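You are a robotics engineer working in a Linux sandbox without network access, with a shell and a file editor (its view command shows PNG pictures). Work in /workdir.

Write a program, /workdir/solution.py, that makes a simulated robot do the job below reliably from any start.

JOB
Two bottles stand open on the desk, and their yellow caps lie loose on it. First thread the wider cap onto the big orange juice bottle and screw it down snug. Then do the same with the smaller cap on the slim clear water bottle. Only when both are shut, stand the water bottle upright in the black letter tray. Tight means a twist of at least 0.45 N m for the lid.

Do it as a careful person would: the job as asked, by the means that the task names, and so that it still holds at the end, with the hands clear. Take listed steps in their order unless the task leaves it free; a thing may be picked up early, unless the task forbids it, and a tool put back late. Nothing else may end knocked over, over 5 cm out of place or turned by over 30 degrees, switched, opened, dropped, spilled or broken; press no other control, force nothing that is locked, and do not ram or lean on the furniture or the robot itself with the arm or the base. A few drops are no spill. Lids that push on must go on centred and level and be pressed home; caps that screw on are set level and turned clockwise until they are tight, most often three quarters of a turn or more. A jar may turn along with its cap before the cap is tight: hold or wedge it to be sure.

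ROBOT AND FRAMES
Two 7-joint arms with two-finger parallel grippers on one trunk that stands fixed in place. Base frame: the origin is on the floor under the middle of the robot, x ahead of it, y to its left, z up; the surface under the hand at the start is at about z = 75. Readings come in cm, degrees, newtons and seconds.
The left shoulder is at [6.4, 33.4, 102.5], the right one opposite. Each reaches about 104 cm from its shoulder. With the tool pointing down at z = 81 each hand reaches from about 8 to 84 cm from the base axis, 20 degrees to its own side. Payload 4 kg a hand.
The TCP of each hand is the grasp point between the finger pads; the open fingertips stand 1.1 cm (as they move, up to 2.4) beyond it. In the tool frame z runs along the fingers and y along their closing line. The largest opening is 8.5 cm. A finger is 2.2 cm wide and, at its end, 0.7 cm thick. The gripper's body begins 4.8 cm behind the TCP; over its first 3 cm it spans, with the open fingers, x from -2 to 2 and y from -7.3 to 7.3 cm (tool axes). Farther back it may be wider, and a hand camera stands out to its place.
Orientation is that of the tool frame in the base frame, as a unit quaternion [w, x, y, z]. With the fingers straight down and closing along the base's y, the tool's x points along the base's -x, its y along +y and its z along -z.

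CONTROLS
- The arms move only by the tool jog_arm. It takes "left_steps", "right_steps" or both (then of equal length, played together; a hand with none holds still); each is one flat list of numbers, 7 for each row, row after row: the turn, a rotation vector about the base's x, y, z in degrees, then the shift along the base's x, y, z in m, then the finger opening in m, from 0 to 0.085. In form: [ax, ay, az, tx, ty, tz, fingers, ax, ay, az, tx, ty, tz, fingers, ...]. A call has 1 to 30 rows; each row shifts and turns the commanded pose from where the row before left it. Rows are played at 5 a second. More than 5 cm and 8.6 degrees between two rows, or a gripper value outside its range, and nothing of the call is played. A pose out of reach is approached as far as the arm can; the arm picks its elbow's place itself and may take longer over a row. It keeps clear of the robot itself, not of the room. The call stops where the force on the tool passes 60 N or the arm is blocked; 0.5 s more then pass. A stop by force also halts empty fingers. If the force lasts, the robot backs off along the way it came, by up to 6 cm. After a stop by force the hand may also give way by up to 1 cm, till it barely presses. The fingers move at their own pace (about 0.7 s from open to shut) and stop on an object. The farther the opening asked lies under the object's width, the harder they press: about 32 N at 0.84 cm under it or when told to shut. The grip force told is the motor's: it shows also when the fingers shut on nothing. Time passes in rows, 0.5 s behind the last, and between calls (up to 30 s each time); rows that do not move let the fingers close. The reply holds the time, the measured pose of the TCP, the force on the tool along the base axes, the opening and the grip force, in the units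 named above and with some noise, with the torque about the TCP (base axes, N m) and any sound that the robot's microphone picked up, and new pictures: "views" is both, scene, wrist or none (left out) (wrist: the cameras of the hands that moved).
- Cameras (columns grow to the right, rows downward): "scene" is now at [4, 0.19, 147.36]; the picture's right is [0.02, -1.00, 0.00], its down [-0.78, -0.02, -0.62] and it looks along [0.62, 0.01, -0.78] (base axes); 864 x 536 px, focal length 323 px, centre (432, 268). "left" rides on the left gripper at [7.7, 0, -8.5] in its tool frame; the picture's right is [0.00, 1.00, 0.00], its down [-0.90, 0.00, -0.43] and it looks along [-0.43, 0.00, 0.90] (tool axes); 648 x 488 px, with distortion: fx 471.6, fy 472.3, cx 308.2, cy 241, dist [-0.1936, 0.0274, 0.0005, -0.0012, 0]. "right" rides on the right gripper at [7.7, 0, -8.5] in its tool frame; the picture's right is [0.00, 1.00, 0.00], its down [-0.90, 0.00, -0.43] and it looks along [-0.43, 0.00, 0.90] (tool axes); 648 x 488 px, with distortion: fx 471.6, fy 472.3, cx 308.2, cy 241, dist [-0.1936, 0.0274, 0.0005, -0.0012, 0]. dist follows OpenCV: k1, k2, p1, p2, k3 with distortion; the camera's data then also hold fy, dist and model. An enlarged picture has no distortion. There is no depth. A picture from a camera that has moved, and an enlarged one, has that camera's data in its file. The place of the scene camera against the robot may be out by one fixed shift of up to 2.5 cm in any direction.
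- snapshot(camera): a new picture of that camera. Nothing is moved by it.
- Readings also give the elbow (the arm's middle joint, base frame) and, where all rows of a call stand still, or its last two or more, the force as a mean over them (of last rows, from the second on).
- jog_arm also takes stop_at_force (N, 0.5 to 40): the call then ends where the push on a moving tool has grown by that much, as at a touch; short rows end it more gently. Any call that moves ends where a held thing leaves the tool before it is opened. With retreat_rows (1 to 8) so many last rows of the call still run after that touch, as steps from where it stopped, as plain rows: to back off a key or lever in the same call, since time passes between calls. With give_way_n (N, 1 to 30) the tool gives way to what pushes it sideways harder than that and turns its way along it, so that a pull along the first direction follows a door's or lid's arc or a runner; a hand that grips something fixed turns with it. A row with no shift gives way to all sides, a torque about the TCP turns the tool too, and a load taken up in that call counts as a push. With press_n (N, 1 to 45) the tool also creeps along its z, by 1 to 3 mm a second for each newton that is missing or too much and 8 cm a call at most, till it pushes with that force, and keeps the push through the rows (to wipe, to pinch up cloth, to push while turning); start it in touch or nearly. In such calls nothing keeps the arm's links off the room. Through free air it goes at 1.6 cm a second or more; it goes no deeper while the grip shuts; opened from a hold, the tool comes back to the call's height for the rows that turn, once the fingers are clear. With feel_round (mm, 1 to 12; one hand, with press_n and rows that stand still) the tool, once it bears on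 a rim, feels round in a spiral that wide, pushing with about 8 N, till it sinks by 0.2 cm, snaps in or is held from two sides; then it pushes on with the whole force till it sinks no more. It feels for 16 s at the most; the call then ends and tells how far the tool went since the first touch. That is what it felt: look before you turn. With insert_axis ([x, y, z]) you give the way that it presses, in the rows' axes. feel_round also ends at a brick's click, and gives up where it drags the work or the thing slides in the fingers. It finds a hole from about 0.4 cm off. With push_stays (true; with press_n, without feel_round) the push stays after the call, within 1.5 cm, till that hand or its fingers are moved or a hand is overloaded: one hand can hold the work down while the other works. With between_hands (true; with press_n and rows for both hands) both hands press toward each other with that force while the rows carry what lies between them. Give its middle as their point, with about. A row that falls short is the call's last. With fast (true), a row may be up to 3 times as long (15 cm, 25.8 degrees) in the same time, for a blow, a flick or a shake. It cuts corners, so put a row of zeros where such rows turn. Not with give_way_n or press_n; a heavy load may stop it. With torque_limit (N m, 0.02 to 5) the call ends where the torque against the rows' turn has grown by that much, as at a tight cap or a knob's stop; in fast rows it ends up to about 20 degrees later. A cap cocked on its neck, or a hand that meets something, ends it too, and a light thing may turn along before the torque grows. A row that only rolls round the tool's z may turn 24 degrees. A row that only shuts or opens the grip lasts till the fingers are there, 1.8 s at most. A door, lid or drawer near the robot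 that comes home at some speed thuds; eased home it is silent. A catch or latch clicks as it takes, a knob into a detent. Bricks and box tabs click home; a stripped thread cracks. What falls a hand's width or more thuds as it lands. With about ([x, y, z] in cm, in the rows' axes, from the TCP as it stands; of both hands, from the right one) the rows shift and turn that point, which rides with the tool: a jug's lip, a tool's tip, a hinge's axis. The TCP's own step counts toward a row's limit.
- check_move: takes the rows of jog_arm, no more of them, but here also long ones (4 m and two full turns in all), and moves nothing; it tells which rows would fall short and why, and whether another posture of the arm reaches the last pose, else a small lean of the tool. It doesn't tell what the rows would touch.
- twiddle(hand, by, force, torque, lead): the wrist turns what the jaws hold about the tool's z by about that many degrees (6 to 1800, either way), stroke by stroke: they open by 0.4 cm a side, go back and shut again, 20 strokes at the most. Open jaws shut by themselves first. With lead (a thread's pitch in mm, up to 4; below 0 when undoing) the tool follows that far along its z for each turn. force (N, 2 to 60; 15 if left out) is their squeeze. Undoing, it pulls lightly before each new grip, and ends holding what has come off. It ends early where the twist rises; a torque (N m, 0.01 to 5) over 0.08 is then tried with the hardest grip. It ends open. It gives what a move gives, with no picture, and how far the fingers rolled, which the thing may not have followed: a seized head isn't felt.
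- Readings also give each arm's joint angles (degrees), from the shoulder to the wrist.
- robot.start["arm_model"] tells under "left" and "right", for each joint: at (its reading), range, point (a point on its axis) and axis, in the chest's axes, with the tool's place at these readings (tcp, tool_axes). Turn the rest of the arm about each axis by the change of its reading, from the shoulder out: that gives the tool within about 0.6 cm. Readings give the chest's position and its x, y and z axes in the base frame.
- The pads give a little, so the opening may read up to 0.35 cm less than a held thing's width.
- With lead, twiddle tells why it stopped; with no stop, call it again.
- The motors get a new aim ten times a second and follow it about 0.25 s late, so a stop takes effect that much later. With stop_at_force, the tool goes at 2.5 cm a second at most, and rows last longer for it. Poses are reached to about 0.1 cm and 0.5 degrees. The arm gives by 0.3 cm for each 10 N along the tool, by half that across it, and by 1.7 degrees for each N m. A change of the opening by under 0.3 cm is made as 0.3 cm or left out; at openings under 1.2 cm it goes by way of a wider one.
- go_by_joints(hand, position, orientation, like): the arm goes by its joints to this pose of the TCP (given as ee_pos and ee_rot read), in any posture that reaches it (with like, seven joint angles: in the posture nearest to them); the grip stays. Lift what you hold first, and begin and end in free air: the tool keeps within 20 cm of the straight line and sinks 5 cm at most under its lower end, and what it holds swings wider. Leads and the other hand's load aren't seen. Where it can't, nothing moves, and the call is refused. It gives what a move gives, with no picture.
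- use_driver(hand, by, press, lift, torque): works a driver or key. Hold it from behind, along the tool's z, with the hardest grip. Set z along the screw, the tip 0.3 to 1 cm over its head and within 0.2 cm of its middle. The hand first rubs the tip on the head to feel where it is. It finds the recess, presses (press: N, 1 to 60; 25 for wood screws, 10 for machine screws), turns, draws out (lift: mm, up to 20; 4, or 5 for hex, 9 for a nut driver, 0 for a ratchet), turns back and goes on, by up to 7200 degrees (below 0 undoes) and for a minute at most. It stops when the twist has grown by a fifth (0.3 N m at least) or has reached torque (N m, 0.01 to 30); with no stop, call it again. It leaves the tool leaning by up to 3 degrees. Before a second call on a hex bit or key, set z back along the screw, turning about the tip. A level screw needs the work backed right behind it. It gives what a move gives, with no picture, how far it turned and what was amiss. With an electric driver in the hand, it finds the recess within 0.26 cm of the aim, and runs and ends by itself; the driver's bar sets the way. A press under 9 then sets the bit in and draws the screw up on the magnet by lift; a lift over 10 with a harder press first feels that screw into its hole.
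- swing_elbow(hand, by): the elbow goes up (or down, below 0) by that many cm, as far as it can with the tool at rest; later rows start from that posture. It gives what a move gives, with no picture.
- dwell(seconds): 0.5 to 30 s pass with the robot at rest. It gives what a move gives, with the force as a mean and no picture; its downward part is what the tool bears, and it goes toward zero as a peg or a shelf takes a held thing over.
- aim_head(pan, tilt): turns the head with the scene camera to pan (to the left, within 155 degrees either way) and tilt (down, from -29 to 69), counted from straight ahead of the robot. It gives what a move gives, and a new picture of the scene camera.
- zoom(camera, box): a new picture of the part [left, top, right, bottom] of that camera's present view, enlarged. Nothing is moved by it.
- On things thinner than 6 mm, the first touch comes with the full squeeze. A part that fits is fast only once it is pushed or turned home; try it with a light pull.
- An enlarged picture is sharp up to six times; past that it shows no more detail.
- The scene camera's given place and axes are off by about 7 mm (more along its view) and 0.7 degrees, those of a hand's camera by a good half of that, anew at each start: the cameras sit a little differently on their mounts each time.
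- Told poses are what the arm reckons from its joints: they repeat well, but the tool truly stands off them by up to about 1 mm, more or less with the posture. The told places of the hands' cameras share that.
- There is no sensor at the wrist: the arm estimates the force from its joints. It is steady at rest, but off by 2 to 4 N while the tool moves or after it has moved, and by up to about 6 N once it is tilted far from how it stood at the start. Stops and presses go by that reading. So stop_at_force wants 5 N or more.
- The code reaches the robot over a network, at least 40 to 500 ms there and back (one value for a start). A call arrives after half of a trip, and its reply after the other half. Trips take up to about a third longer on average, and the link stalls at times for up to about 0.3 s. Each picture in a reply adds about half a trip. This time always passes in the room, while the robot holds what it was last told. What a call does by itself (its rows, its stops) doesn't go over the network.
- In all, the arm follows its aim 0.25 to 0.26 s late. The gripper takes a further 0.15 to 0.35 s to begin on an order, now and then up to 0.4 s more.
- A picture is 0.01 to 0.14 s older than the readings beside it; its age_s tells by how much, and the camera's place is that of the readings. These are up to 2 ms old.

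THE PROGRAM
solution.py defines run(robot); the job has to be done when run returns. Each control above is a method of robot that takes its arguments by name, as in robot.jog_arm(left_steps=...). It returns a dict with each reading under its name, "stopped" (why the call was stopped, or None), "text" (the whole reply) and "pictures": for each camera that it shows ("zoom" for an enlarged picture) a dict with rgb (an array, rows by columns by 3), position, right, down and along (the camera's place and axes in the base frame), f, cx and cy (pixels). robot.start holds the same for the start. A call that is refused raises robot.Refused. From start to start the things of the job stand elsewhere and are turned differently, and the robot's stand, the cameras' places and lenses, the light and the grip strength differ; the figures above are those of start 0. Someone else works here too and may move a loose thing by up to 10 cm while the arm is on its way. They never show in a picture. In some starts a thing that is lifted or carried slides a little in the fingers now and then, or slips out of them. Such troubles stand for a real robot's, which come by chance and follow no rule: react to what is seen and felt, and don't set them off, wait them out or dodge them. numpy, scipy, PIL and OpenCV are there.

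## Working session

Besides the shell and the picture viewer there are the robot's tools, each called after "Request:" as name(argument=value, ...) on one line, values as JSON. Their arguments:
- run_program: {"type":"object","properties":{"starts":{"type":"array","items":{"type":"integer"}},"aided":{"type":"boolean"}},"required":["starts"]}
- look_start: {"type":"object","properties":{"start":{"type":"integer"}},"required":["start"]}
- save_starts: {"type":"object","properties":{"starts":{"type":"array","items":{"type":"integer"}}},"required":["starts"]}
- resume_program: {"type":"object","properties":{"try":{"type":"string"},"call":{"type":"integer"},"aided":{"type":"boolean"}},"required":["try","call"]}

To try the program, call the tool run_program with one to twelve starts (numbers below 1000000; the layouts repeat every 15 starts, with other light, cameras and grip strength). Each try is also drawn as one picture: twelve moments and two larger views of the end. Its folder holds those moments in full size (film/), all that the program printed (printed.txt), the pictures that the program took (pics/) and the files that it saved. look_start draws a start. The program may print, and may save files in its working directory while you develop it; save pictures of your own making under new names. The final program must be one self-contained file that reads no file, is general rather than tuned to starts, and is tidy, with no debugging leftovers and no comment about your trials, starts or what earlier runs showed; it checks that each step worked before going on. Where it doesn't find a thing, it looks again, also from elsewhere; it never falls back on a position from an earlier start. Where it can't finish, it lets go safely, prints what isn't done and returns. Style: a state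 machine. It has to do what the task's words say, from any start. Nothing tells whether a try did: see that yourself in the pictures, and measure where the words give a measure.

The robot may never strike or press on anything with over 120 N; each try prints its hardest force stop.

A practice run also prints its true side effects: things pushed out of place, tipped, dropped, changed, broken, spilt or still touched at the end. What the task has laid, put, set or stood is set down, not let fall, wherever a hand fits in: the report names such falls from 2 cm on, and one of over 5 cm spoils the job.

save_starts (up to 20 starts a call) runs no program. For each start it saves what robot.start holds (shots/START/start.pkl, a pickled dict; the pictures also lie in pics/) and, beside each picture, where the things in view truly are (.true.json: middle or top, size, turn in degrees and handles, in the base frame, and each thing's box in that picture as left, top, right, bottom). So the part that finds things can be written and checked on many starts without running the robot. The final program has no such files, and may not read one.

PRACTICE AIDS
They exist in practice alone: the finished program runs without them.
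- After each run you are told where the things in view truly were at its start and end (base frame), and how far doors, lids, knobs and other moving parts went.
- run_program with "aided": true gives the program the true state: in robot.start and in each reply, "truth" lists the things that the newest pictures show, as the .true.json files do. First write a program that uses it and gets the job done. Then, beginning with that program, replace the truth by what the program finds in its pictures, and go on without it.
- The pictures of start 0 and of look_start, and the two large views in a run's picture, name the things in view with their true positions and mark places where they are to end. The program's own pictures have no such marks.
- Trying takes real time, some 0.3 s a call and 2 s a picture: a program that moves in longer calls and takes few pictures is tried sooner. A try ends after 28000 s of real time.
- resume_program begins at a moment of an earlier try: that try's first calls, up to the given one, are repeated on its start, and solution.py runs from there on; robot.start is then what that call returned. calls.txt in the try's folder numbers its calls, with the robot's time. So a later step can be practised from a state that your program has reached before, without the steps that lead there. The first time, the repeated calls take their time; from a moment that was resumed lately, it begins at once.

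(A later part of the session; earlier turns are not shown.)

```bash
cd /workdir; ls -la --time-style=full-iso runs/017_*/printed.txt; echo; sed -n '/bring_near/,/recover/p' runs/017_start13/log.txt | head -12 | cut -c1-260; echo; sed -n '/let_go/,/survey/p' runs/017_start7/log.txt | cut -c1-260 | head -30; echo; sed -n '/317 s/,/survey/p' runs/017_start7/log.txt | cut -c1-330 | head -30
```

```text
-rw-r--r-- 1 agent agent 1592 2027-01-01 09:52:34.245652558 +0000 runs/017_start10/printed.txt
-rw-r--r-- 1 agent agent 2729 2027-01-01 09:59:53.405673552 +0000 runs/017_start11/printed.txt
-rw-r--r-- 1 agent agent 1230 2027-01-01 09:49:29.157643709 +0000 runs/017_start13/printed.txt
-rw-r--r-- 1 agent agent 1660 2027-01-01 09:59:44.757673139 +0000 runs/017_start7/printed.txt

>>> [29 s] bring_near [77.93 -6.31] [66.93 14.27] [ 36.74 -28.92] [34.63 -5.06]
#18 go_by_joints [70.0, -18.0, 92.0, 81.0, 18.0, 98.0, 159.0] t=34.4 right n=0 p=[29.99, -58.02, 115.99] g=8.53/0.1 F=[1.2, -1.4, -0.5] Tz=0.34 q=[66, -20, 86, 83, 20, 98, 159] (l [30.01, 58.0, 116.01] 8.53 Fz=0.8 Tz=-0.01)
#19 go_by_joints [39.0, 47.0, -0.0, 41.0, 32.0, 60.0, 131.0] t=41.6 left n=0 p=[75.94, -5.55, 111.04] g=8.53/0.2 F=[-2.2, 0.2, 1.1] Tz=-0.13 q=[38, 47, -1, 41, 33, 60, 131] (r [30.01, -58.01, 116.01] 8.53 Fz=-1.1 Tz=0.43)
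#20 jog_arm {} t=42.9 left n=3 p=[75.94, -5.55, 111.0] g=8.53/0.0 F=[-2.9, 0.1, 0.1] Tz=-0.11 q=[38, 47, -2, 41, 33, 60, 131] (r [30.02, -58.01, 116.01] 8.53 Fz=-1.2 Tz=0.43)
#21 snapshot {'camera': 'left'}
>>> bring_near: the juice bottle isn't to be seen
>>> [43 s] recover [77.93 -6.31] [66.93 14.27] [ 36.74 -28.92] [34.63 -5.06]
>>> [68 s] bring_near [77.96 -6.32] [66.94 14.25] [ 36.73 -28.9 ] [34.65 -5.06]
#40 go_by_joints [70.0, -18.0, 92.0, 81.0, 18.0, 98.0, 159.0] t=73.5 right n=0 p=[30.04, -58.02, 115.99] g=8.53/0.0 F=[-0.2, 0.5, -0.7] Tz=0.51 q=[66, -20, 87, 82, 20, 98, 159] (l [29.99, 57.97, 116.01] 8.53 Fz=0.3 Tz=0.0)
#41 go_by_joints [39.0, 47.0, 0.0, 41.0, 32.0, 60.0, 131.0] t=78.1 left n=0 p=[75.96, -5.54, 111.04] g=8.53/0.0 F=[-1.4, 0.2, 1.4] Tz=0.02 q=[39, 46, 1, 41, 32, 59, 132] (r [30.01, -58.01, 116.0] 8.53 Fz=-1.4 Tz=0.41)
#42 jog_arm {} t=79.3 left n=3 p=[75.96, -5.55, 111.03] g=8.53/0.0 F=[-0.7, 0.4, 1.4] Tz=-0.04 q=[39, 46, 1, 41, 31, 60, 132] (r [30.02, -58.0, 116.0] 8.53 Fz=-1.4 Tz=0.41)
#43 snapshot {'camera': 'left'}

>>> [143 s] let_go [49.59  1.5 ] [60.66  4.51] [34.8  -4.92]
#60 jog_arm {} t=145.5 right n=3 p=[49.55, 1.49, 97.12] g=6.32/0.0 F=[0.6, -0.2, -1.3] Tz=0.12 q=[62, 42, 48, 69, -30, 81, -122] (l [49.6, 1.5, 91.15] 6.36 Fz=11.5 Tz=0.76)
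#61 jog_arm {} t=149.5 right n=20 p=[49.59, 1.41, 101.96] g=6.32/0.1 F=[-0.1, -0.6, -1.0] Tz=0.17 q=[69, 66, 111, 64, -76, 117, -175] (l [49.6, 1.5, 91.15] 6.32 Fz=11.5 Tz=0.87)
#62 jog_arm {} t=150.9 right n=7 p=[49.46, 1.19, 102.01] g=6.32/0.0 F=[1.1, 0.3, -1.0] Tz=0.2 q=[69, 66, 111, 65, -76, 117, -175] (l [49.61, 1.5, 91.16] 6.32 Fz=11.8 Tz=0.77)
>>> let_go: the right hand falls short of [ 49.6   1.5 103.4]
>>> [151 s] recover [49.59  1.5 ] [60.66  4.51] [34.8  -4.92]
#63 jog_arm {} t=152.8 right n=3 p=[49.45, 1.18, 101.91] g=8.52/0.1 F=[0.8, -0.7, -1.2] Tz=0.23 q=[69, 66, 111, 65, -76, 117, -175] (l [49.61, 1.51, 91.16] 6.32 Fz=11.3 Tz=1.01)
#64 jog_arm {} t=154.0 right n=6 p=[49.42, 1.09, 102.62] g=8.52/0.1 F=[0.1, -0.4, -1.3] Tz=0.11 q=[69, 66, 111, 65, -75, 117, -175] (l [49.61, 1.51, 91.16] 6.32 Fz=11.3 Tz=1.05)
#65 jog_arm {} t=155.2 right n=6 p=[49.37, 1.0, 103.23] g=8.52/0.1 F=[1.2, -0.4, -1.1] Tz=0.03 q=[69, 65, 111, 64, -75, 118, -176] (l [49.61, 1.51, 91.16] 6.32 Fz=11.4 Tz=1.01)
>>> recover: the right hand falls short of [ 49.5   1.7 111. ]
>>> [155 s] recover [49.59  1.5 ] [60.66  4.51] [34.8  -4.92]
#66 jog_arm {} t=156.7 right n=3 p=[49.37, 1.01, 103.23] g=8.52/0.1 F=[1.1, -0.4, -1.1] Tz=0.03 q=[69, 65, 111, 64, -75, 118, -176] (l [49.62, 1.52, 91.16] 6.32 Fz=11.8 Tz=0.75)
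#67 go_by_joints [17.0, 18.0, 88.0, 81.0, -18.0, 98.0, -157.0] t=160.9 right n=0 p=[29.92, -58.05, 116.01] g=8.52/0.1 F=[0.4, -1.2, -1.9] Tz=0.07 q=[23, 15, 93, 83, -16, 98, -158] (l [49.62, 1.52, 91.16] 6.32 Fz=11.8 Tz=0.77)
#68 jog_arm {'press_n': 1.0, 'insert_axis': [0, 0, -1]} t=164.2 left n=12 p=[49.62, 1.51, 91.18] g=6.32/38.9 F=[-4.3, 0.0, 0.8] Tz=0.9 q=[-4, 53, -8, 114, -93, 71, -12] (r [29.97, -58.03, 116.0] 8.52 Fz=-1.9 Tz=0.09)
#69 jog_arm {} t=166.4 left n=3 p=[49.61, 1.51, 90.91] g=8.52/0.1 F=[-5.1, 2.0, -2.2] Tz=0.93 q=[-4, 54, -8, 114, -93, 71, -12] (r [30.0, -58.03, 115.98] 8.52 Fz=-1.9 Tz=0.09)
#70 jog_arm {} t=167.9 left n=3 p=[49.51, 1.52, 93.49] g=8.52/0.1 F=[-4.5, 1.2, -1.7] Tz=0.94 q=[-4, 49, -8, 115, -92, 70, -16] (r [30.0, -58.04, 115.98] 8.52 Fz=-2.1 Tz=0.1)
#71 jog_arm {} t=169.8 left n=5 p=[48.85, 8.42, 96.44] g=8.52/0.0 F=[-4.3, 0.4, -1.8] Tz=0.99 q=[-12, 45, -5, 116, -83, 76, -21] (r [30.01, -58.03, 115.98] 8.52 Fz=-2.8 Tz=0.09)
#72 jog_arm {} t=172.5 left n=9 p=[47.76, 18.7, 109.13] g=8.52/0.1 F=[-5.2, 0.4, -2.1] Tz=0.93 q=[-23, 30, -1, 109, -70, 91, -40] (r [30.0, -58.04, 115.98] 8.52 Fz=-2.9 Tz=0.09)
>>> [172 s] survey [49.59  1.5 ] [60.66  4.51] [34.8  -4.92]

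>>> [317 s] seat_cap [49.32  1.29] [ 59.46 -12.46] [35.1  -5.01]
#137 jog_arm {} t=321.1 right n=15 p=[59.45, -12.47, 103.47] g=3.13/41.8 F=[0.6, -0.7, 0.4] Tz=0.15 q=[5, 43, -39, 53, 25, 91, 45] (l [59.49, -12.44, 92.75] 3.96 Fz=16.9 Tz=1.06)
      truth #137 lid3.2 [59.4, -12.4, 101.9] yaw 82.0 tilt 0
#138 jog_arm {} t=323.8 right n=7 p=[59.43, -12.57, 103.46] g=3.13/41.4 F=[0.4, -2.3, -1.2] Tz=0.1 q=[-1, 48, -59, 53, 40, 96, 122] (l [59.49, -12.44, 92.75] 3.96 Fz=17.1 Tz=1.04)
      truth #138 lid3.2 [59.4, -12.5, 101.9] yaw 168.0 tilt 0
#139 jog_arm {} t=326.0 right n=6 p=[59.44, -12.4, 100.18] g=3.13/41.4 F=[0.5, -0.2, -1.1] Tz=0.24 q=[-2, 49, -58, 58, 40, 91, 121] (l [59.49, -12.45, 92.75] 3.96 Fz=17.0 Tz=1.03)
      truth #139 lid3.2 [59.4, -12.3, 98.7] yaw 167.0 tilt 0
#140 jog_arm {} t=327.5 right n=3 p=[59.46, -12.48, 100.11] g=3.13/41.5 F=[1.6, -0.3, -1.0] Tz=0.2 q=[-2, 49, -58, 59, 40, 90, 121] (l [59.49, -12.45, 92.75] 3.96 Fz=16.9 Tz=1.0)
#141 jog_arm {'stop_at_force': 7.0} t=330.5 right n=13 p=[59.43, -12.44, 98.5] g=3.13/41.3 F=[0.0, -0.9, -1.6] Tz=0.1 q=[-3, 50, -58, 61, 40, 88, 120] (l [59.49, -12.45, 92.75] 3.96 Fz=16.7 Tz=0.94) || stopped in row 10 (right hand): the force on the tool changed by as much as was asked; the commanded pose now lies on the row's 
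      truth #141 lid3.2 [59.4, -12.4, 97.0] yaw 167.0 tilt 1
#142 jog_arm {'press_n': 8} t=332.6 right n=6 p=[59.5, -12.46, 98.48] g=3.13/41.9 F=[-0.7, -0.9, 7.1] Tz=0.17 q=[-2, 50, -58, 61, 41, 87, 120] (l [59.49, -12.45, 92.75] 3.93 Fz=16.4 Tz=1.11)
>>> touch 0.36 [ 59.49 -12.45  92.75]
#143 jog_arm {'press_n': 10, 'feel_round': 5} t=336.8 right n=10 p=[59.49, -12.54, 97.82] g=3.13/42.2 F=[2.5, -0.6, -0.7] Tz=0.27 q=[-2, 50, -58, 61, 40, 87, 120] (l [59.56, -12.45, 92.77] 3.93 Fz=19.6 Tz=0.75) || the right tool went since the first touch: [0.02, -0.1, -0.66] | stopped in row 10 (right hand): it sank and bears a
      truth #143 lid3.2 [59.5, -12.5, 96.3] yaw 167.0 tilt 0
>>> felt -0.3 [ 0.02963774 -0.07591874]
>>> seat_cap: the small cap doesn't sit on the neck
>>> [337 s] recover [49.32  1.29] [ 59.46 -12.46] [35.1  -5.01]
#144 jog_arm {} t=339.1 right n=3 p=[59.51, -12.55, 97.8] g=8.52/0.1 F=[1.6, 1.8, -1.4] Tz=0.25 q=[-3, 50, -58, 61, 40, 87, 120] (l [59.56, -12.45, 92.77] 3.93 Fz=18.4 Tz=0.58)
#145 jog_arm {} t=341.0 right n=5 p=[59.41, -12.57, 103.47] g=8.52/0.1 F=[1.2, 0.0, -1.1] Tz=0.07 q=[0, 48, -57, 53, 39, 96, 123] (l [59.56, -12.46, 92.77] 3.93 Fz=18.5 Tz=0.62)
#146 jog_arm {} t=343.3 right n=5 p=[58.78, -12.38, 111.0] g=8.52/0.1 F=[-1.3, -0.8, -1.5] Tz=0.11 q=[5, 46, -56, 38, 38, 108, 127] (l [59.56, -12.46, 92.77] 3.93 Fz=18.4 Tz=0.59)
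#147 go_by_joints [-110.0, 18.0, -88.0, 81.0, 18.0, 98.0, 159.0] t=349.2 right n=0 p=[29.92, -58.0, 116.0] g=8.52/0.0 F=[-0.2, -0.5, -1.0] Tz=0.14 q=[-106, 20, -85, 80, 20, 98, 159] (l [59.56, -12.46, 92.77] 3.93 Fz=18.0 Tz=0.79)
#148 jog_arm {'press_n': 1.0, 'insert_axis': [0, 0, -1]} t=352.6 left n=12 p=[59.47, -12.45, 92.8] g=3.93/43.8 F=[-4.4, -1.0, 1.3] Tz=0.97 q=[2, 74, -33, 55, -50, 71, -61] (r [29.97, -58.02, 115.98] 8.52 Fz=-0.8 Tz=0.14)
#149 jog_arm {} t=354.9 left n=3 p=[59.44, -12.45, 92.74] g=8.52/0.1 F=[-4.6, -0.1, -0.6] Tz=0.76 q=[2, 74, -33, 55, -50, 71, -62] (r [29.97, -58.02, 115.98] 8.52 Fz=-0.9 Tz=0.14)
#150 jog_arm {} t=356.4 left n=3 p=[59.46, -12.46, 95.17] g=8.52/0.1 F=[-4.2, 1.1, -2.2] Tz=0.88 q=[2, 71, -33, 56, -50, 71, -64] (r [29.97, -58.02, 115.98] 8.52 Fz=-0.7 Tz=0.16)
#151 jog_arm {} t=358.5 left n=5 p=[61.71, -5.79, 98.18] g=8.52/0.0 F=[-4.6, 0.3, -1.6] Tz=0.89 q=[-3, 70, -32, 52, -48, 79, -67] (r [29.97, -58.01, 115.98] 8.52 Fz=-0.8 Tz=0.14)
#152 jog_arm {} t=361.1 left n=8 p=[65.25, 4.2, 109.01] g=8.52/0.1 F=[-4.9, 0.1, -1.7] Tz=0.86 q=[-8, 66, -32, 37, -48, 96, -80] (r [29.98, -57.99, 115.95] 8.52 Fz=-0.8 Tz=0.15)
>>> [361 s] survey [49.32  1.29] [ 59.46 -12.46] [35.1  -5.01]
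```

```bash
cd /workdir && sed -n '1,/screw_down/p' runs/017_start11/log.txt | sed -n '/lay_out/,$p' | cut -c1-250; echo; sed -n '/343 s/,/survey/p' runs/017_start11/log.txt | cut -c1-250
```

```text
>>> [24 s] lay_out_cap [ 46.45 -35.07] [48.05 -2.48] [ 37.42 -34.03] [35.41 -9.84]
#16 go_by_joints [70.0, -18.0, 92.0, 81.0, 18.0, 98.0, 159.0] t=31.2 right n=0 p=[30.01, -58.03, 116.04] g=8.51/0.1 F=[-0.9, -0.4, 0.6] Tz=-0.15 q=[65, -21, 85, 83, 21, 98, 158] (l [30.01, 57.99, 116.02] 8.51 Fz=-0.9 Tz=0.14)
#17 go_by_joints [62.0, 40.0, -20.0, 41.0, 24.0, 87.0, 140.0] t=36.9 left n=0 p=[34.2, -26.39, 110.96] g=8.51/0.1 F=[0.0, 1.8, -1.0] Tz=-0.02 q=[63, 40, -19, 40, 24, 86, 140] (r [30.01, -58.03, 116.03] 8.51 Fz=-0.3 Tz=-0.25)
#18 jog_arm {} t=38.7 left n=3 p=[34.25, -26.36, 111.01] g=6.24/0.0 F=[0.5, 0.9, 0.2] Tz=0.01 q=[62, 41, -19, 40, 24, 87, 140] (r [30.01, -58.03, 116.03] 8.51 Fz=-0.4 Tz=-0.23)
#19 jog_arm {} t=40.9 left n=7 p=[37.02, -33.76, 103.46] g=6.24/0.1 F=[0.1, 0.3, -0.7] Tz=0.01 q=[66, 57, -17, 21, 26, 88, 143] (r [30.01, -58.04, 116.03] 8.51 Fz=-0.4 Tz=-0.25)
#20 jog_arm {} t=43.7 left n=10 p=[37.0, -33.74, 84.67] g=6.24/0.0 F=[-0.1, 1.0, -1.2] Tz=0.18 q=[63, 60, -16, 50, 28, 59, 132] (r [30.01, -58.03, 116.03] 8.51 Fz=-0.4 Tz=-0.25)
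#21 snapshot {'camera': 'left'}
#22 jog_arm {} t=45.8 left n=4 p=[36.47, -33.5, 80.67] g=6.24/0.1 F=[0.7, 0.6, 0.4] Tz=0.08 q=[64, 61, -15, 54, 30, 54, 130] (r [30.01, -58.03, 116.03] 8.51 Fz=-0.2 Tz=-0.24)
#23 jog_arm {'stop_at_force': 9.0} t=49.5 left n=14 p=[36.54, -33.44, 77.72] g=6.24/0.0 F=[0.3, 0.8, -0.4] Tz=0.03 q=[64, 64, -15, 55, 30, 50, 129] (r [30.01, -58.03, 116.03] 8.51 Fz=-0.4 Tz=-0.24)
#24 jog_arm {} t=52.0 left n=3 p=[36.54, -33.46, 77.75] g=4.03/30.7 F=[0.3, 0.8, 2.1] Tz=0.05 q=[64, 64, -15, 55, 30, 50, 129] (r [30.01, -58.03, 116.03] 8.51 Fz=-0.5 Tz=-0.25)
      truth #24 lid4.1 [37.2, -33.8, 75.8] yaw 90.0 tilt 0
#25 jog_arm {} t=54.1 left n=6 p=[36.44, -33.5, 80.12] g=4.03/30.3 F=[0.2, 1.0, -2.2] Tz=-0.13 q=[64, 62, -15, 54, 30, 53, 130] (r [30.01, -58.03, 116.03] 8.51 Fz=-0.4 Tz=-0.21)
      truth #25 lid4.1 [37.1, -33.9, 78.1] yaw 90.0 tilt 0
#26 jog_arm {} t=56.3 left n=7 p=[38.07, -27.84, 80.21] g=4.03/30.9 F=[0.4, 0.3, -0.8] Tz=0.05 q=[59, 56, -15, 69, 32, 45, 128] (r [30.01, -58.03, 116.03] 8.51 Fz=0.1 Tz=-0.27)
      truth #26 lid4.1 [38.7, -28.2, 78.2] yaw 90.0 tilt 0
#27 jog_arm {} t=60.7 left n=18 p=[53.64, -17.69, 80.18] g=4.03/31.0 F=[0.1, -0.3, -0.1] Tz=-0.04 q=[39, 56, -21, 69, 32, 42, 146] (r [30.01, -58.03, 116.03] 8.51 Fz=0.1 Tz=-0.27)
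      truth #27 lid4.1 [54.3, -18.0, 78.2] yaw 90.0 tilt 0
#28 jog_arm {} t=62.1 left n=3 p=[53.65, -17.69, 79.7] g=4.03/30.8 F=[0.7, 0.8, -0.3] Tz=0.03 q=[39, 57, -20, 69, 32, 42, 145] (r [30.01, -58.03, 116.03] 8.51 Fz=0.2 Tz=-0.26)
      truth #28 lid4.1 [54.3, -18.0, 77.7] yaw 90.0 tilt 0
#29 jog_arm {'stop_at_force': 7.0} t=65.3 left n=13 p=[53.64, -17.82, 77.76] g=4.03/30.7 F=[-0.4, 0.1, 0.3] Tz=-0.09 q=[40, 58, -19, 70, 32, 40, 145] (r [30.01, -58.03, 116.03] 8.51 Fz=0.0 Tz=-0.28) || stopped in row 12 (left hand): the force on the 
      truth #29 lid4.1 [54.2, -18.2, 75.8] yaw 90.0 tilt 0
#30 jog_arm {} t=67.1 left n=3 p=[53.65, -17.82, 77.76] g=6.24/0.0 F=[-0.4, 0.1, 0.0] Tz=-0.07 q=[40, 58, -19, 70, 32, 40, 145] (r [30.01, -58.03, 116.03] 8.51 Fz=0.1 Tz=-0.28)
#31 jog_arm {} t=70.4 left n=12 p=[53.66, -17.78, 103.45] g=6.24/0.0 F=[-0.5, 1.2, 0.2] Tz=-0.26 q=[39, 46, -27, 46, 26, 74, 156] (r [30.01, -58.04, 116.03] 8.51 Fz=0.2 Tz=-0.28)
#32 jog_arm {} t=72.4 left n=6 p=[51.86, -15.83, 111.03] g=6.24/0.0 F=[0.5, 0.2, 0.6] Tz=0.02 q=[39, 42, -28, 40, 25, 84, 158] (r [30.01, -58.03, 116.03] 8.51 Fz=-0.3 Tz=-0.18)
>>> [72 s] choose [ 46.45 -35.07] [48.05 -2.48] [ 54. -18.] [35.41 -9.84]
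>>> [72 s] steady [ 46.45 -35.07] [48.05 -2.48] [ 54. -18.] [35.41 -9.84]
#33 go_by_joints [70.0, -18.0, 92.0, 81.0, 18.0, 98.0, 159.0] t=79.1 left n=0 p=[29.97, 57.96, 116.01] g=6.24/0.0 F=[0.3, 1.3, -0.6] Tz=-0.12 q=[66, -20, 86, 82, 20, 98, 158] (r [30.01, -58.03, 116.03] 8.51 Fz=-1.3 Tz=-0.1)
#34 go_by_joints [-3.0, 13.0, 0.0, 80.0, -0.0, 87.0, -90.0] t=92.5 right n=0 p=[46.44, -35.12, 111.02] g=8.51/0.0 F=[0.6, -0.3, 0.7] Tz=-0.14 q=[-1, 12, 3, 81, 0, 87, -89] (l [29.99, 58.0, 116.0] 6.24 Fz=-0.7 Tz=0.04)
#35 snapshot {'camera': 'right'}
#36 jog_arm {} t=94.8 right n=5 p=[45.91, -34.85, 103.45] g=8.51/0.1 F=[0.4, -0.7, 2.1] Tz=0.01 q=[0, 13, 3, 93, 0, 73, -89] (l [29.99, 58.0, 116.0] 6.24 Fz=-0.7 Tz=0.05)
#37 snapshot {'camera': 'right'}
#38 jog_arm {} t=99.3 right n=12 p=[45.93, -34.84, 103.52] g=8.51/0.1 F=[-1.0, -1.3, -0.4] Tz=-0.33 q=[-51, 44, -94, 92, 44, 92, 45] (l [29.99, 57.99, 116.0] 6.24 Fz=-0.4 Tz=0.2)
#39 snapshot {'camera': 'right'}
#40 go_by_joints [67.0, 26.0, 33.0, 122.0, 45.0, -59.0, 144.0] t=108.7 left n=0 p=[41.22, -18.91, 108.99] g=6.24/0.0 F=[1.9, 1.5, 1.6] Tz=-0.19 q=[65, 25, 31, 122, 45, -58, 145] (r [45.93, -34.85, 103.52] 8.51 Fz=-1.2 Tz=-0.12)
#41 snapshot {'camera': 'right'}
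#42 jog_arm {} t=112.3 left n=12 p=[43.95, -28.42, 96.48] g=6.24/0.1 F=[2.6, 2.7, 0.8] Tz=-0.35 q=[66, 48, 26, 110, 30, -64, 150] (r [45.93, -34.85, 103.52] 8.51 Fz=-0.9 Tz=-0.12)
#43 snapshot {'camera': 'right'}
#44 jog_arm {} t=115.1 left n=7 p=[46.1, -35.11, 93.51] g=6.24/0.0 F=[1.6, 1.2, 2.3] Tz=-0.3 q=[67, 56, 25, 96, 26, -58, 148] (r [45.93, -34.85, 103.52] 8.51 Fz=-0.9 Tz=-0.13)
#45 snapshot {'camera': 'right'}
#46 jog_arm {} t=117.2 left n=4 p=[46.15, -35.22, 91.2] g=6.27/1.8 F=[0.5, 0.3, 3.5] Tz=-0.02 q=[67, 59, 24, 96, 25, -59, 149] (r [45.92, -34.85, 103.52] 8.51 Fz=-0.9 Tz=-0.15)
#47 jog_arm {} t=118.6 left n=3 p=[46.1, -35.18, 91.18] g=6.34/1.7 F=[0.3, 0.3, 5.4] Tz=-0.04 q=[67, 59, 24, 96, 24, -60, 149] (r [45.92, -34.85, 103.52] 8.51 Fz=-0.9 Tz=-0.11)
#48 jog_arm {} t=120.8 left n=3 p=[46.07, -35.18, 91.17] g=7.81/0.1 F=[1.0, 1.8, 0.0] Tz=-0.11 q=[67, 59, 24, 96, 24, -60, 149] (r [45.93, -34.85, 103.52] 8.51 Fz=-0.9 Tz=-0.12)
#49 jog_arm {} t=122.8 left n=3 p=[46.09, -35.24, 91.59] g=5.76/30.4 F=[0.6, 2.1, 3.8] Tz=-0.31 q=[67, 59, 24, 96, 24, -60, 150] (r [45.92, -34.85, 103.52] 8.51 Fz=-0.8 Tz=-0.14)
      truth #49 orang [46.0, -35.1, 85.4] yaw 117.0 tilt 0
#50 jog_arm {'press_n': 17.8, 'insert_axis': [0, 0, -1], 'push_stays': True} t=126.0 left n=12 p=[46.15, -35.32, 91.64] g=5.76/29.3 F=[-2.0, 5.7, 17.8] Tz=-0.21 q=[67, 59, 24, 96, 24, -61, 149] (r [45.9, -34.82, 103.54] 8.51 Fz=-1.0 Tz=-0.13)
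#51 snapshot {'camera': 'right'}
#52 jog_arm {} t=130.2 right n=12 p=[45.93, -34.85, 103.52] g=8.51/0.0 F=[-0.1, -2.3, 0.5] Tz=-0.03 q=[32, 16, 45, 95, -11, 74, -78] (l [46.16, -35.35, 91.65] 5.76 Fz=17.6 Tz=-0.23)
#53 snapshot {'camera': 'right'}
>>> holder [ 46.16 -35.35  91.65] 5.76
>>> [130 s] fetch_cap [ 46.26 -35.26] [48.05 -2.48] [ 54. -18.] [35.41 -9.84]
#54 jog_arm {} t=132.7 right n=3 p=[45.9, -34.82, 103.54] g=6.24/0.1 F=[0.0, -2.5, 0.7] Tz=-0.09 q=[32, 15, 45, 95, -11, 74, -78] (l [46.17, -35.35, 91.64] 5.76 Fz=17.8 Tz=-0.24)
#55 jog_arm {} t=135.6 right n=10 p=[53.97, -18.01, 103.46] g=6.24/0.1 F=[0.3, -0.5, -0.7] Tz=-0.13 q=[40, 30, 39, 74, -18, 82, -95] (l [46.17, -35.35, 91.64] 5.76 Fz=17.7 Tz=-0.24)
#56 snapshot {'camera': 'right'}
#57 jog_arm {} t=139.8 right n=12 p=[54.01, -18.05, 103.43] g=6.24/0.0 F=[0.0, -1.7, -1.9] Tz=-0.07 q=[-15, 44, -70, 71, 41, 91, 39] (l [46.16, -35.33, 91.64] 5.76 Fz=18.0 Tz=-0.24)
#58 snapshot {'camera': 'right'}
#59 jog_arm {} t=143.3 right n=9 p=[53.99, -17.96, 103.5] g=6.24/0.1 F=[0.3, -0.8, 1.0] Tz=-0.14 q=[37, 29, 33, 74, -15, 81, -45] (l [46.17, -35.36, 91.64] 5.76 Fz=17.5 Tz=-0.24)
#60 jog_arm {} t=144.8 right n=3 p=[54.4, -18.29, 103.46] g=6.24/0.1 F=[-0.2, -0.4, 0.5] Tz=-0.24 q=[36, 30, 32, 73, -15, 82, -44] (l [46.17, -35.36, 91.65] 5.76 Fz=17.7 Tz=-0.24)
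#61 jog_arm {} t=147.6 right n=10 p=[54.38, -18.26, 83.47] g=6.24/0.1 F=[0.0, -1.8, 1.4] Tz=-0.03 q=[34, 42, 28, 92, -23, 52, -38] (l [46.17, -35.35, 91.64] 5.76 Fz=17.7 Tz=-0.24)
#62 snapshot {'camera': 'right'}
#63 jog_arm {} t=149.6 right n=4 p=[54.39, -18.15, 80.49] g=6.24/0.2 F=[0.2, -2.0, -0.2] Tz=-0.07 q=[33, 44, 26, 93, -24, 48, -37] (l [46.17, -35.35, 91.64] 5.76 Fz=17.7 Tz=-0.25)
#64 jog_arm {} t=151.1 right n=3 p=[54.37, -18.23, 80.42] g=6.21/0.1 F=[0.0, -1.1, -0.3] Tz=-0.07 q=[33, 44, 26, 93, -24, 48, -36] (l [46.17, -35.35, 91.64] 5.76 Fz=17.7 Tz=-0.24)
#65 jog_arm {'stop_at_force': 9.0} t=154.7 right n=14 p=[54.47, -18.26, 77.46] g=6.21/0.0 F=[-0.3, -1.7, -0.3] Tz=-0.07 q=[32, 47, 24, 94, -26, 45, -35] (l [46.17, -35.35, 91.64] 5.76 Fz=17.6 Tz=-0.24)
#66 jog_arm {} t=156.7 right n=3 p=[54.43, -18.29, 77.5] g=4.0/30.6 F=[0.1, -1.2, 1.3] Tz=-0.1 q=[32, 47, 24, 94, -26, 44, -35] (l [46.17, -35.35, 91.64] 5.76 Fz=17.7 Tz=-0.24)
#67 jog_arm {} t=160.7 right n=16 p=[54.4, -18.15, 103.48] g=4.0/30.2 F=[-0.7, -1.8, -2.4] Tz=-0.3 q=[36, 29, 32, 73, -16, 82, -44] (l [46.18, -35.35, 91.64] 5.76 Fz=17.6 Tz=-0.28)
      truth #67 lid4.1 [54.2, -18.0, 101.8] yaw 90.0 tilt 0
>>> [161 s] seat_cap [ 46.26 -35.26] [48.05 -2.48] [ 54.39 -18.23] [35.41 -9.84]
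#68 jog_arm {} t=163.9 right n=12 p=[46.27, -35.3, 103.5] g=4.0/30.5 F=[-0.6, 0.7, -0.8] Tz=-0.2 q=[24, 15, 36, 93, -9, 74, -26] (l [46.18, -35.35, 91.64] 5.76 Fz=17.6 Tz=-0.25)
      truth #68 lid4.1 [46.1, -35.2, 101.8] yaw 90.0 tilt 0
#69 jog_arm {} t=167.3 right n=10 p=[46.28, -35.32, 103.42] g=4.0/30.0 F=[-0.7, -2.1, 0.2] Tz=-0.18 q=[-51, 33, -78, 91, 32, 82, 88] (l [46.17, -35.33, 91.64] 5.76 Fz=17.7 Tz=-0.19)
      truth #69 lid4.1 [46.3, -35.5, 101.7] yaw -113.0 tilt 0
#70 jog_arm {} t=169.3 right n=6 p=[46.22, -35.21, 99.48] g=4.0/30.1 F=[-0.2, -0.4, 0.6] Tz=-0.1 q=[-50, 35, -75, 96, 35, 77, 85] (l [46.17, -35.33, 91.64] 5.76 Fz=18.1 Tz=-0.16)
      truth #70 lid4.1 [46.3, -35.4, 97.8] yaw -113.0 tilt 0
#71 jog_arm {'stop_at_force': 7.0} t=171.6 right n=13 p=[46.24, -35.2, 98.29] g=4.0/30.1 F=[-0.2, -0.6, 0.3] Tz=-0.1 q=[-49, 36, -74, 98, 36, 75, 84] (l [46.17, -35.33, 91.64] 5.76 Fz=18.3 Tz=0.03) || stopped in row 8 (right hand): the force on the t
      truth #71 lid4.1 [46.3, -35.4, 96.6] yaw -113.0 tilt 0
#72 jog_arm {'press_n': 8} t=173.7 right n=6 p=[46.25, -35.16, 98.28] g=4.0/30.7 F=[-1.6, -0.9, 8.2] Tz=-0.11 q=[-49, 36, -74, 98, 36, 75, 84] (l [46.15, -35.3, 91.63] 5.76 Fz=17.6 Tz=-0.14)
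>>> touch 0.84 [ 46.15 -35.3   91.63]
#73 jog_arm {'press_n': 10, 'feel_round': 5} t=178.3 right n=10 p=[46.04, -34.92, 97.44] g=4.0/30.3 F=[0.3, -1.3, -0.9] Tz=-0.14 q=[-49, 36, -74, 99, 36, 73, 83] (l [46.17, -35.3, 91.63] 5.76 Fz=17.6 Tz=-0.36) || the right tool went since the first t
      truth #73 lid4.1 [46.1, -35.1, 95.7] yaw -113.0 tilt 0
>>> felt 0.0 [-0.22229393  0.34142258]
>>> [178 s] screw_down [ 46.26 -35.26] [48.05 -2.48] [35.41 -9.84]

>>> [343 s] tighten [ 46.26 -35.26] [47.79 -2.86]
#140 jog_arm {} t=344.4 right n=3 p=[47.71, -2.82, 97.85] g=3.17/31.2 F=[0.1, -1.4, 1.1] Tz=0.16 q=[38, 30, 5, 78, -3, 70, -114] (l [47.74, -2.7, 92.7] 4.0 Fz=21.4 Tz=-0.33)
#141 jog_arm {} t=345.8 right n=3 p=[47.7, -2.8, 97.84] g=3.17/31.2 F=[1.0, -1.4, -0.1] Tz=0.3 q=[39, 30, 5, 79, -3, 70, -116] (l [47.74, -2.7, 92.7] 4.0 Fz=21.3 Tz=-0.55)
      truth #141 lid3.2 [47.7, -2.7, 96.0] yaw -92.0 tilt 0
#142 jog_arm {} t=347.2 right n=3 p=[47.72, -2.81, 97.83] g=3.17/30.8 F=[1.4, -2.6, -0.5] Tz=0.3 q=[39, 30, 6, 79, -4, 70, -119] (l [47.75, -2.7, 92.7] 4.0 Fz=21.0 Tz=-0.55)
#143 jog_arm {} t=348.6 right n=3 p=[47.72, -2.8, 97.83] g=3.14/30.9 F=[1.0, -2.3, -0.3] Tz=0.34 q=[40, 30, 7, 79, -4, 70, -122] (l [47.75, -2.7, 92.7] 4.0 Fz=20.7 Tz=-0.52)
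      truth #143 lid3.2 [47.7, -2.7, 96.0] yaw -96.0 tilt 0
#144 jog_arm {} t=350.2 right n=3 p=[47.73, -2.79, 97.83] g=3.14/31.1 F=[0.2, -1.7, -0.9] Tz=0.34 q=[40, 30, 8, 79, -4, 70, -124] (l [47.75, -2.72, 92.7] 4.0 Fz=21.1 Tz=-0.56)
#145 jog_arm {} t=351.6 right n=3 p=[47.74, -2.8, 97.84] g=3.14/30.7 F=[1.3, -1.7, -0.6] Tz=0.38 q=[41, 30, 8, 78, -5, 71, -127] (l [47.76, -2.8, 92.7] 4.0 Fz=20.8 Tz=-0.57)
      truth #145 water [47.8, -2.8, 85.7] yaw -19.0 tilt 0
      truth #145 lid3.2 [47.8, -2.8, 96.0] yaw -100.0 tilt 0
#146 jog_arm {} t=353.0 right n=3 p=[47.72, -2.8, 97.84] g=3.14/30.7 F=[2.2, 0.4, -0.5] Tz=0.36 q=[41, 30, 9, 79, -5, 70, -130] (l [47.73, -2.85, 92.7] 4.0 Fz=20.7 Tz=-0.7)
#147 jog_arm {} t=354.4 right n=3 p=[47.72, -2.8, 97.84] g=3.14/30.5 F=[1.7, -0.7, 0.5] Tz=0.3 q=[42, 30, 10, 79, -5, 71, -132] (l [47.7, -2.95, 92.73] 4.0 Fz=20.4 Tz=-0.73)
#148 jog_arm {} t=355.8 right n=3 p=[47.73, -2.85, 97.83] g=3.14/30.8 F=[1.7, -1.5, -0.9] Tz=0.34 q=[42, 30, 11, 79, -6, 70, -135] (l [47.69, -3.04, 92.71] 3.97 Fz=19.5 Tz=-0.67)
      truth #148 water [47.7, -2.9, 85.7] yaw -24.0 tilt 0
      truth #148 lid3.2 [47.7, -2.9, 96.0] yaw -105.0 tilt 0
#149 jog_arm {} t=357.5 right n=3 p=[47.68, -2.82, 97.84] g=3.14/30.5 F=[-0.7, -1.4, -0.6] Tz=0.38 q=[43, 30, 11, 79, -6, 71, -138] (l [47.59, -3.08, 92.72] 3.97 Fz=19.7 Tz=-0.94)
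#150 jog_arm {} t=358.9 right n=3 p=[47.7, -2.76, 97.84] g=3.14/30.8 F=[-2.5, -0.9, -0.4] Tz=0.61 q=[43, 30, 12, 78, -7, 71, -141] (l [47.6, -3.04, 92.73] 3.97 Fz=20.3 Tz=-1.02)
      truth #150 water [47.6, -2.8, 85.7] yaw -28.0 tilt 0
      truth #150 lid3.2 [47.7, -2.8, 96.0] yaw -109.0 tilt 0
#151 jog_arm {} t=360.3 right n=3 p=[47.7, -2.69, 97.85] g=3.14/31.0 F=[-2.1, 1.3, 0.0] Tz=0.48 q=[44, 30, 13, 78, -7, 71, -144] (l [47.59, -3.06, 92.72] 4.0 Fz=20.2 Tz=-0.97)
#152 jog_arm {} t=361.8 right n=3 p=[47.7, -2.6, 97.87] g=3.14/30.6 F=[-2.4, 2.5, -0.4] Tz=0.37 q=[44, 30, 14, 79, -7, 71, -147] (l [47.61, -3.06, 92.72] 4.0 Fz=19.8 Tz=-0.83)
      truth #152 water [47.7, -2.7, 85.7] yaw -33.0 tilt 0
      truth #152 lid3.2 [47.7, -2.7, 96.0] yaw -114.0 tilt 0
>>> twists [0.16 0.3  0.3  0.34 0.34 0.38 0.36 0.3  0.34 0.38 0.61 0.48 0.37] holder gap 4.0 [ 1.9 -1.2 19.8]
>>> tighten: the small cap doesn't get tight
>>> [362 s] recover [ 46.26 -35.26] [47.79 -2.86]
#153 jog_arm {} t=363.8 right n=3 p=[47.73, -2.81, 97.87] g=8.51/0.1 F=[-2.0, -0.6, -0.8] Tz=-0.19 q=[44, 30, 14, 79, -7, 71, -147] (l [47.64, -3.05, 92.72] 4.0 Fz=19.4 Tz=-0.27)
#154 jog_arm {} t=367.7 right n=14 p=[47.68, -2.81, 103.47] g=8.51/0.2 F=[0.5, -1.6, -0.1] Tz=-0.16 q=[73, 51, 91, 72, -52, 102, -175] (l [47.64, -3.05, 92.72] 4.0 Fz=19.5 Tz=-0.4)
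#155 jog_arm {} t=369.2 right n=5 p=[47.94, -2.6, 110.17] g=8.51/0.0 F=[0.0, 1.5, -1.4] Tz=-0.14 q=[69, 54, 104, 60, -62, 117, -175] (l [47.66, -3.03, 92.71] 4.0 Fz=20.1 Tz=-0.37)
#156 jog_arm {} t=370.3 right n=3 p=[47.99, -2.62, 110.59] g=8.51/0.1 F=[0.5, 1.2, -1.8] Tz=-0.03 q=[68, 53, 104, 59, -62, 118, -176] (l [47.66, -3.03, 92.71] 4.0 Fz=19.7 Tz=-0.45)
#157 go_by_joints [17.0, 18.0, 88.0, 81.0, -18.0, 98.0, -157.0] t=374.4 right n=0 p=[30.02, -58.04, 116.03] g=8.51/0.0 F=[1.7, 1.4, -1.1] Tz=-0.04 q=[22, 16, 92, 82, -16, 98, -158] (l [47.66, -3.02, 92.71] 4.0 Fz=19.4 Tz=-0.46)
#158 jog_arm {'press_n': 1.0, 'insert_axis': [0, 0, -1]} t=377.6 left n=12 p=[47.75, -2.67, 92.83] g=3.9/28.0 F=[1.9, 0.4, 1.5] Tz=-0.21 q=[2, 53, -8, 106, -84, 73, -23] (r [30.05, -58.04, 116.03] 8.51 Fz=-1.0 Tz=-0.02)
      truth #158 water [47.8, -2.4, 85.7] yaw -31.0 tilt 1
      truth #158 lid3.2 [47.8, -2.2, 96.0] yaw -112.0 tilt 1
#159 jog_arm {} t=379.9 left n=3 p=[47.75, -2.67, 92.85] g=8.51/0.0 F=[1.8, 1.4, 1.2] Tz=-0.29 q=[2, 53, -8, 106, -84, 73, -23] (r [30.05, -58.04, 116.03] 8.51 Fz=-1.0 Tz=-0.03)
      truth #159 water [47.7, -2.6, 85.6] yaw -31.0 tilt 0
      truth #159 lid3.2 [47.7, -2.6, 96.0] yaw -112.0 tilt 0
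#160 jog_arm {} t=381.3 left n=3 p=[47.73, -2.65, 95.27] g=8.51/0.1 F=[2.3, 1.7, 2.0] Tz=-0.39 q=[2, 50, -8, 105, -82, 74, -27] (r [30.05, -58.04, 116.03] 8.51 Fz=-2.3 Tz=-0.08)
#161 jog_arm {} t=383.1 left n=5 p=[48.43, 4.24, 98.22] g=8.51/0.1 F=[1.3, 1.8, 1.3] Tz=-0.03 q=[-6, 46, -6, 105, -75, 80, -30] (r [30.06, -58.03, 116.03] 8.51 Fz=-1.5 Tz=-0.1)
#162 jog_arm {} t=385.5 left n=8 p=[49.79, 14.44, 108.95] g=8.51/0.0 F=[1.3, 0.7, 1.0] Tz=-0.3 q=[-15, 36, -2, 96, -67, 95, -46] (r [30.05, -58.03, 116.03] 8.51 Fz=-1.3 Tz=-0.12)
>>> [386 s] survey [ 46.26 -35.26] [47.79 -2.86]
```

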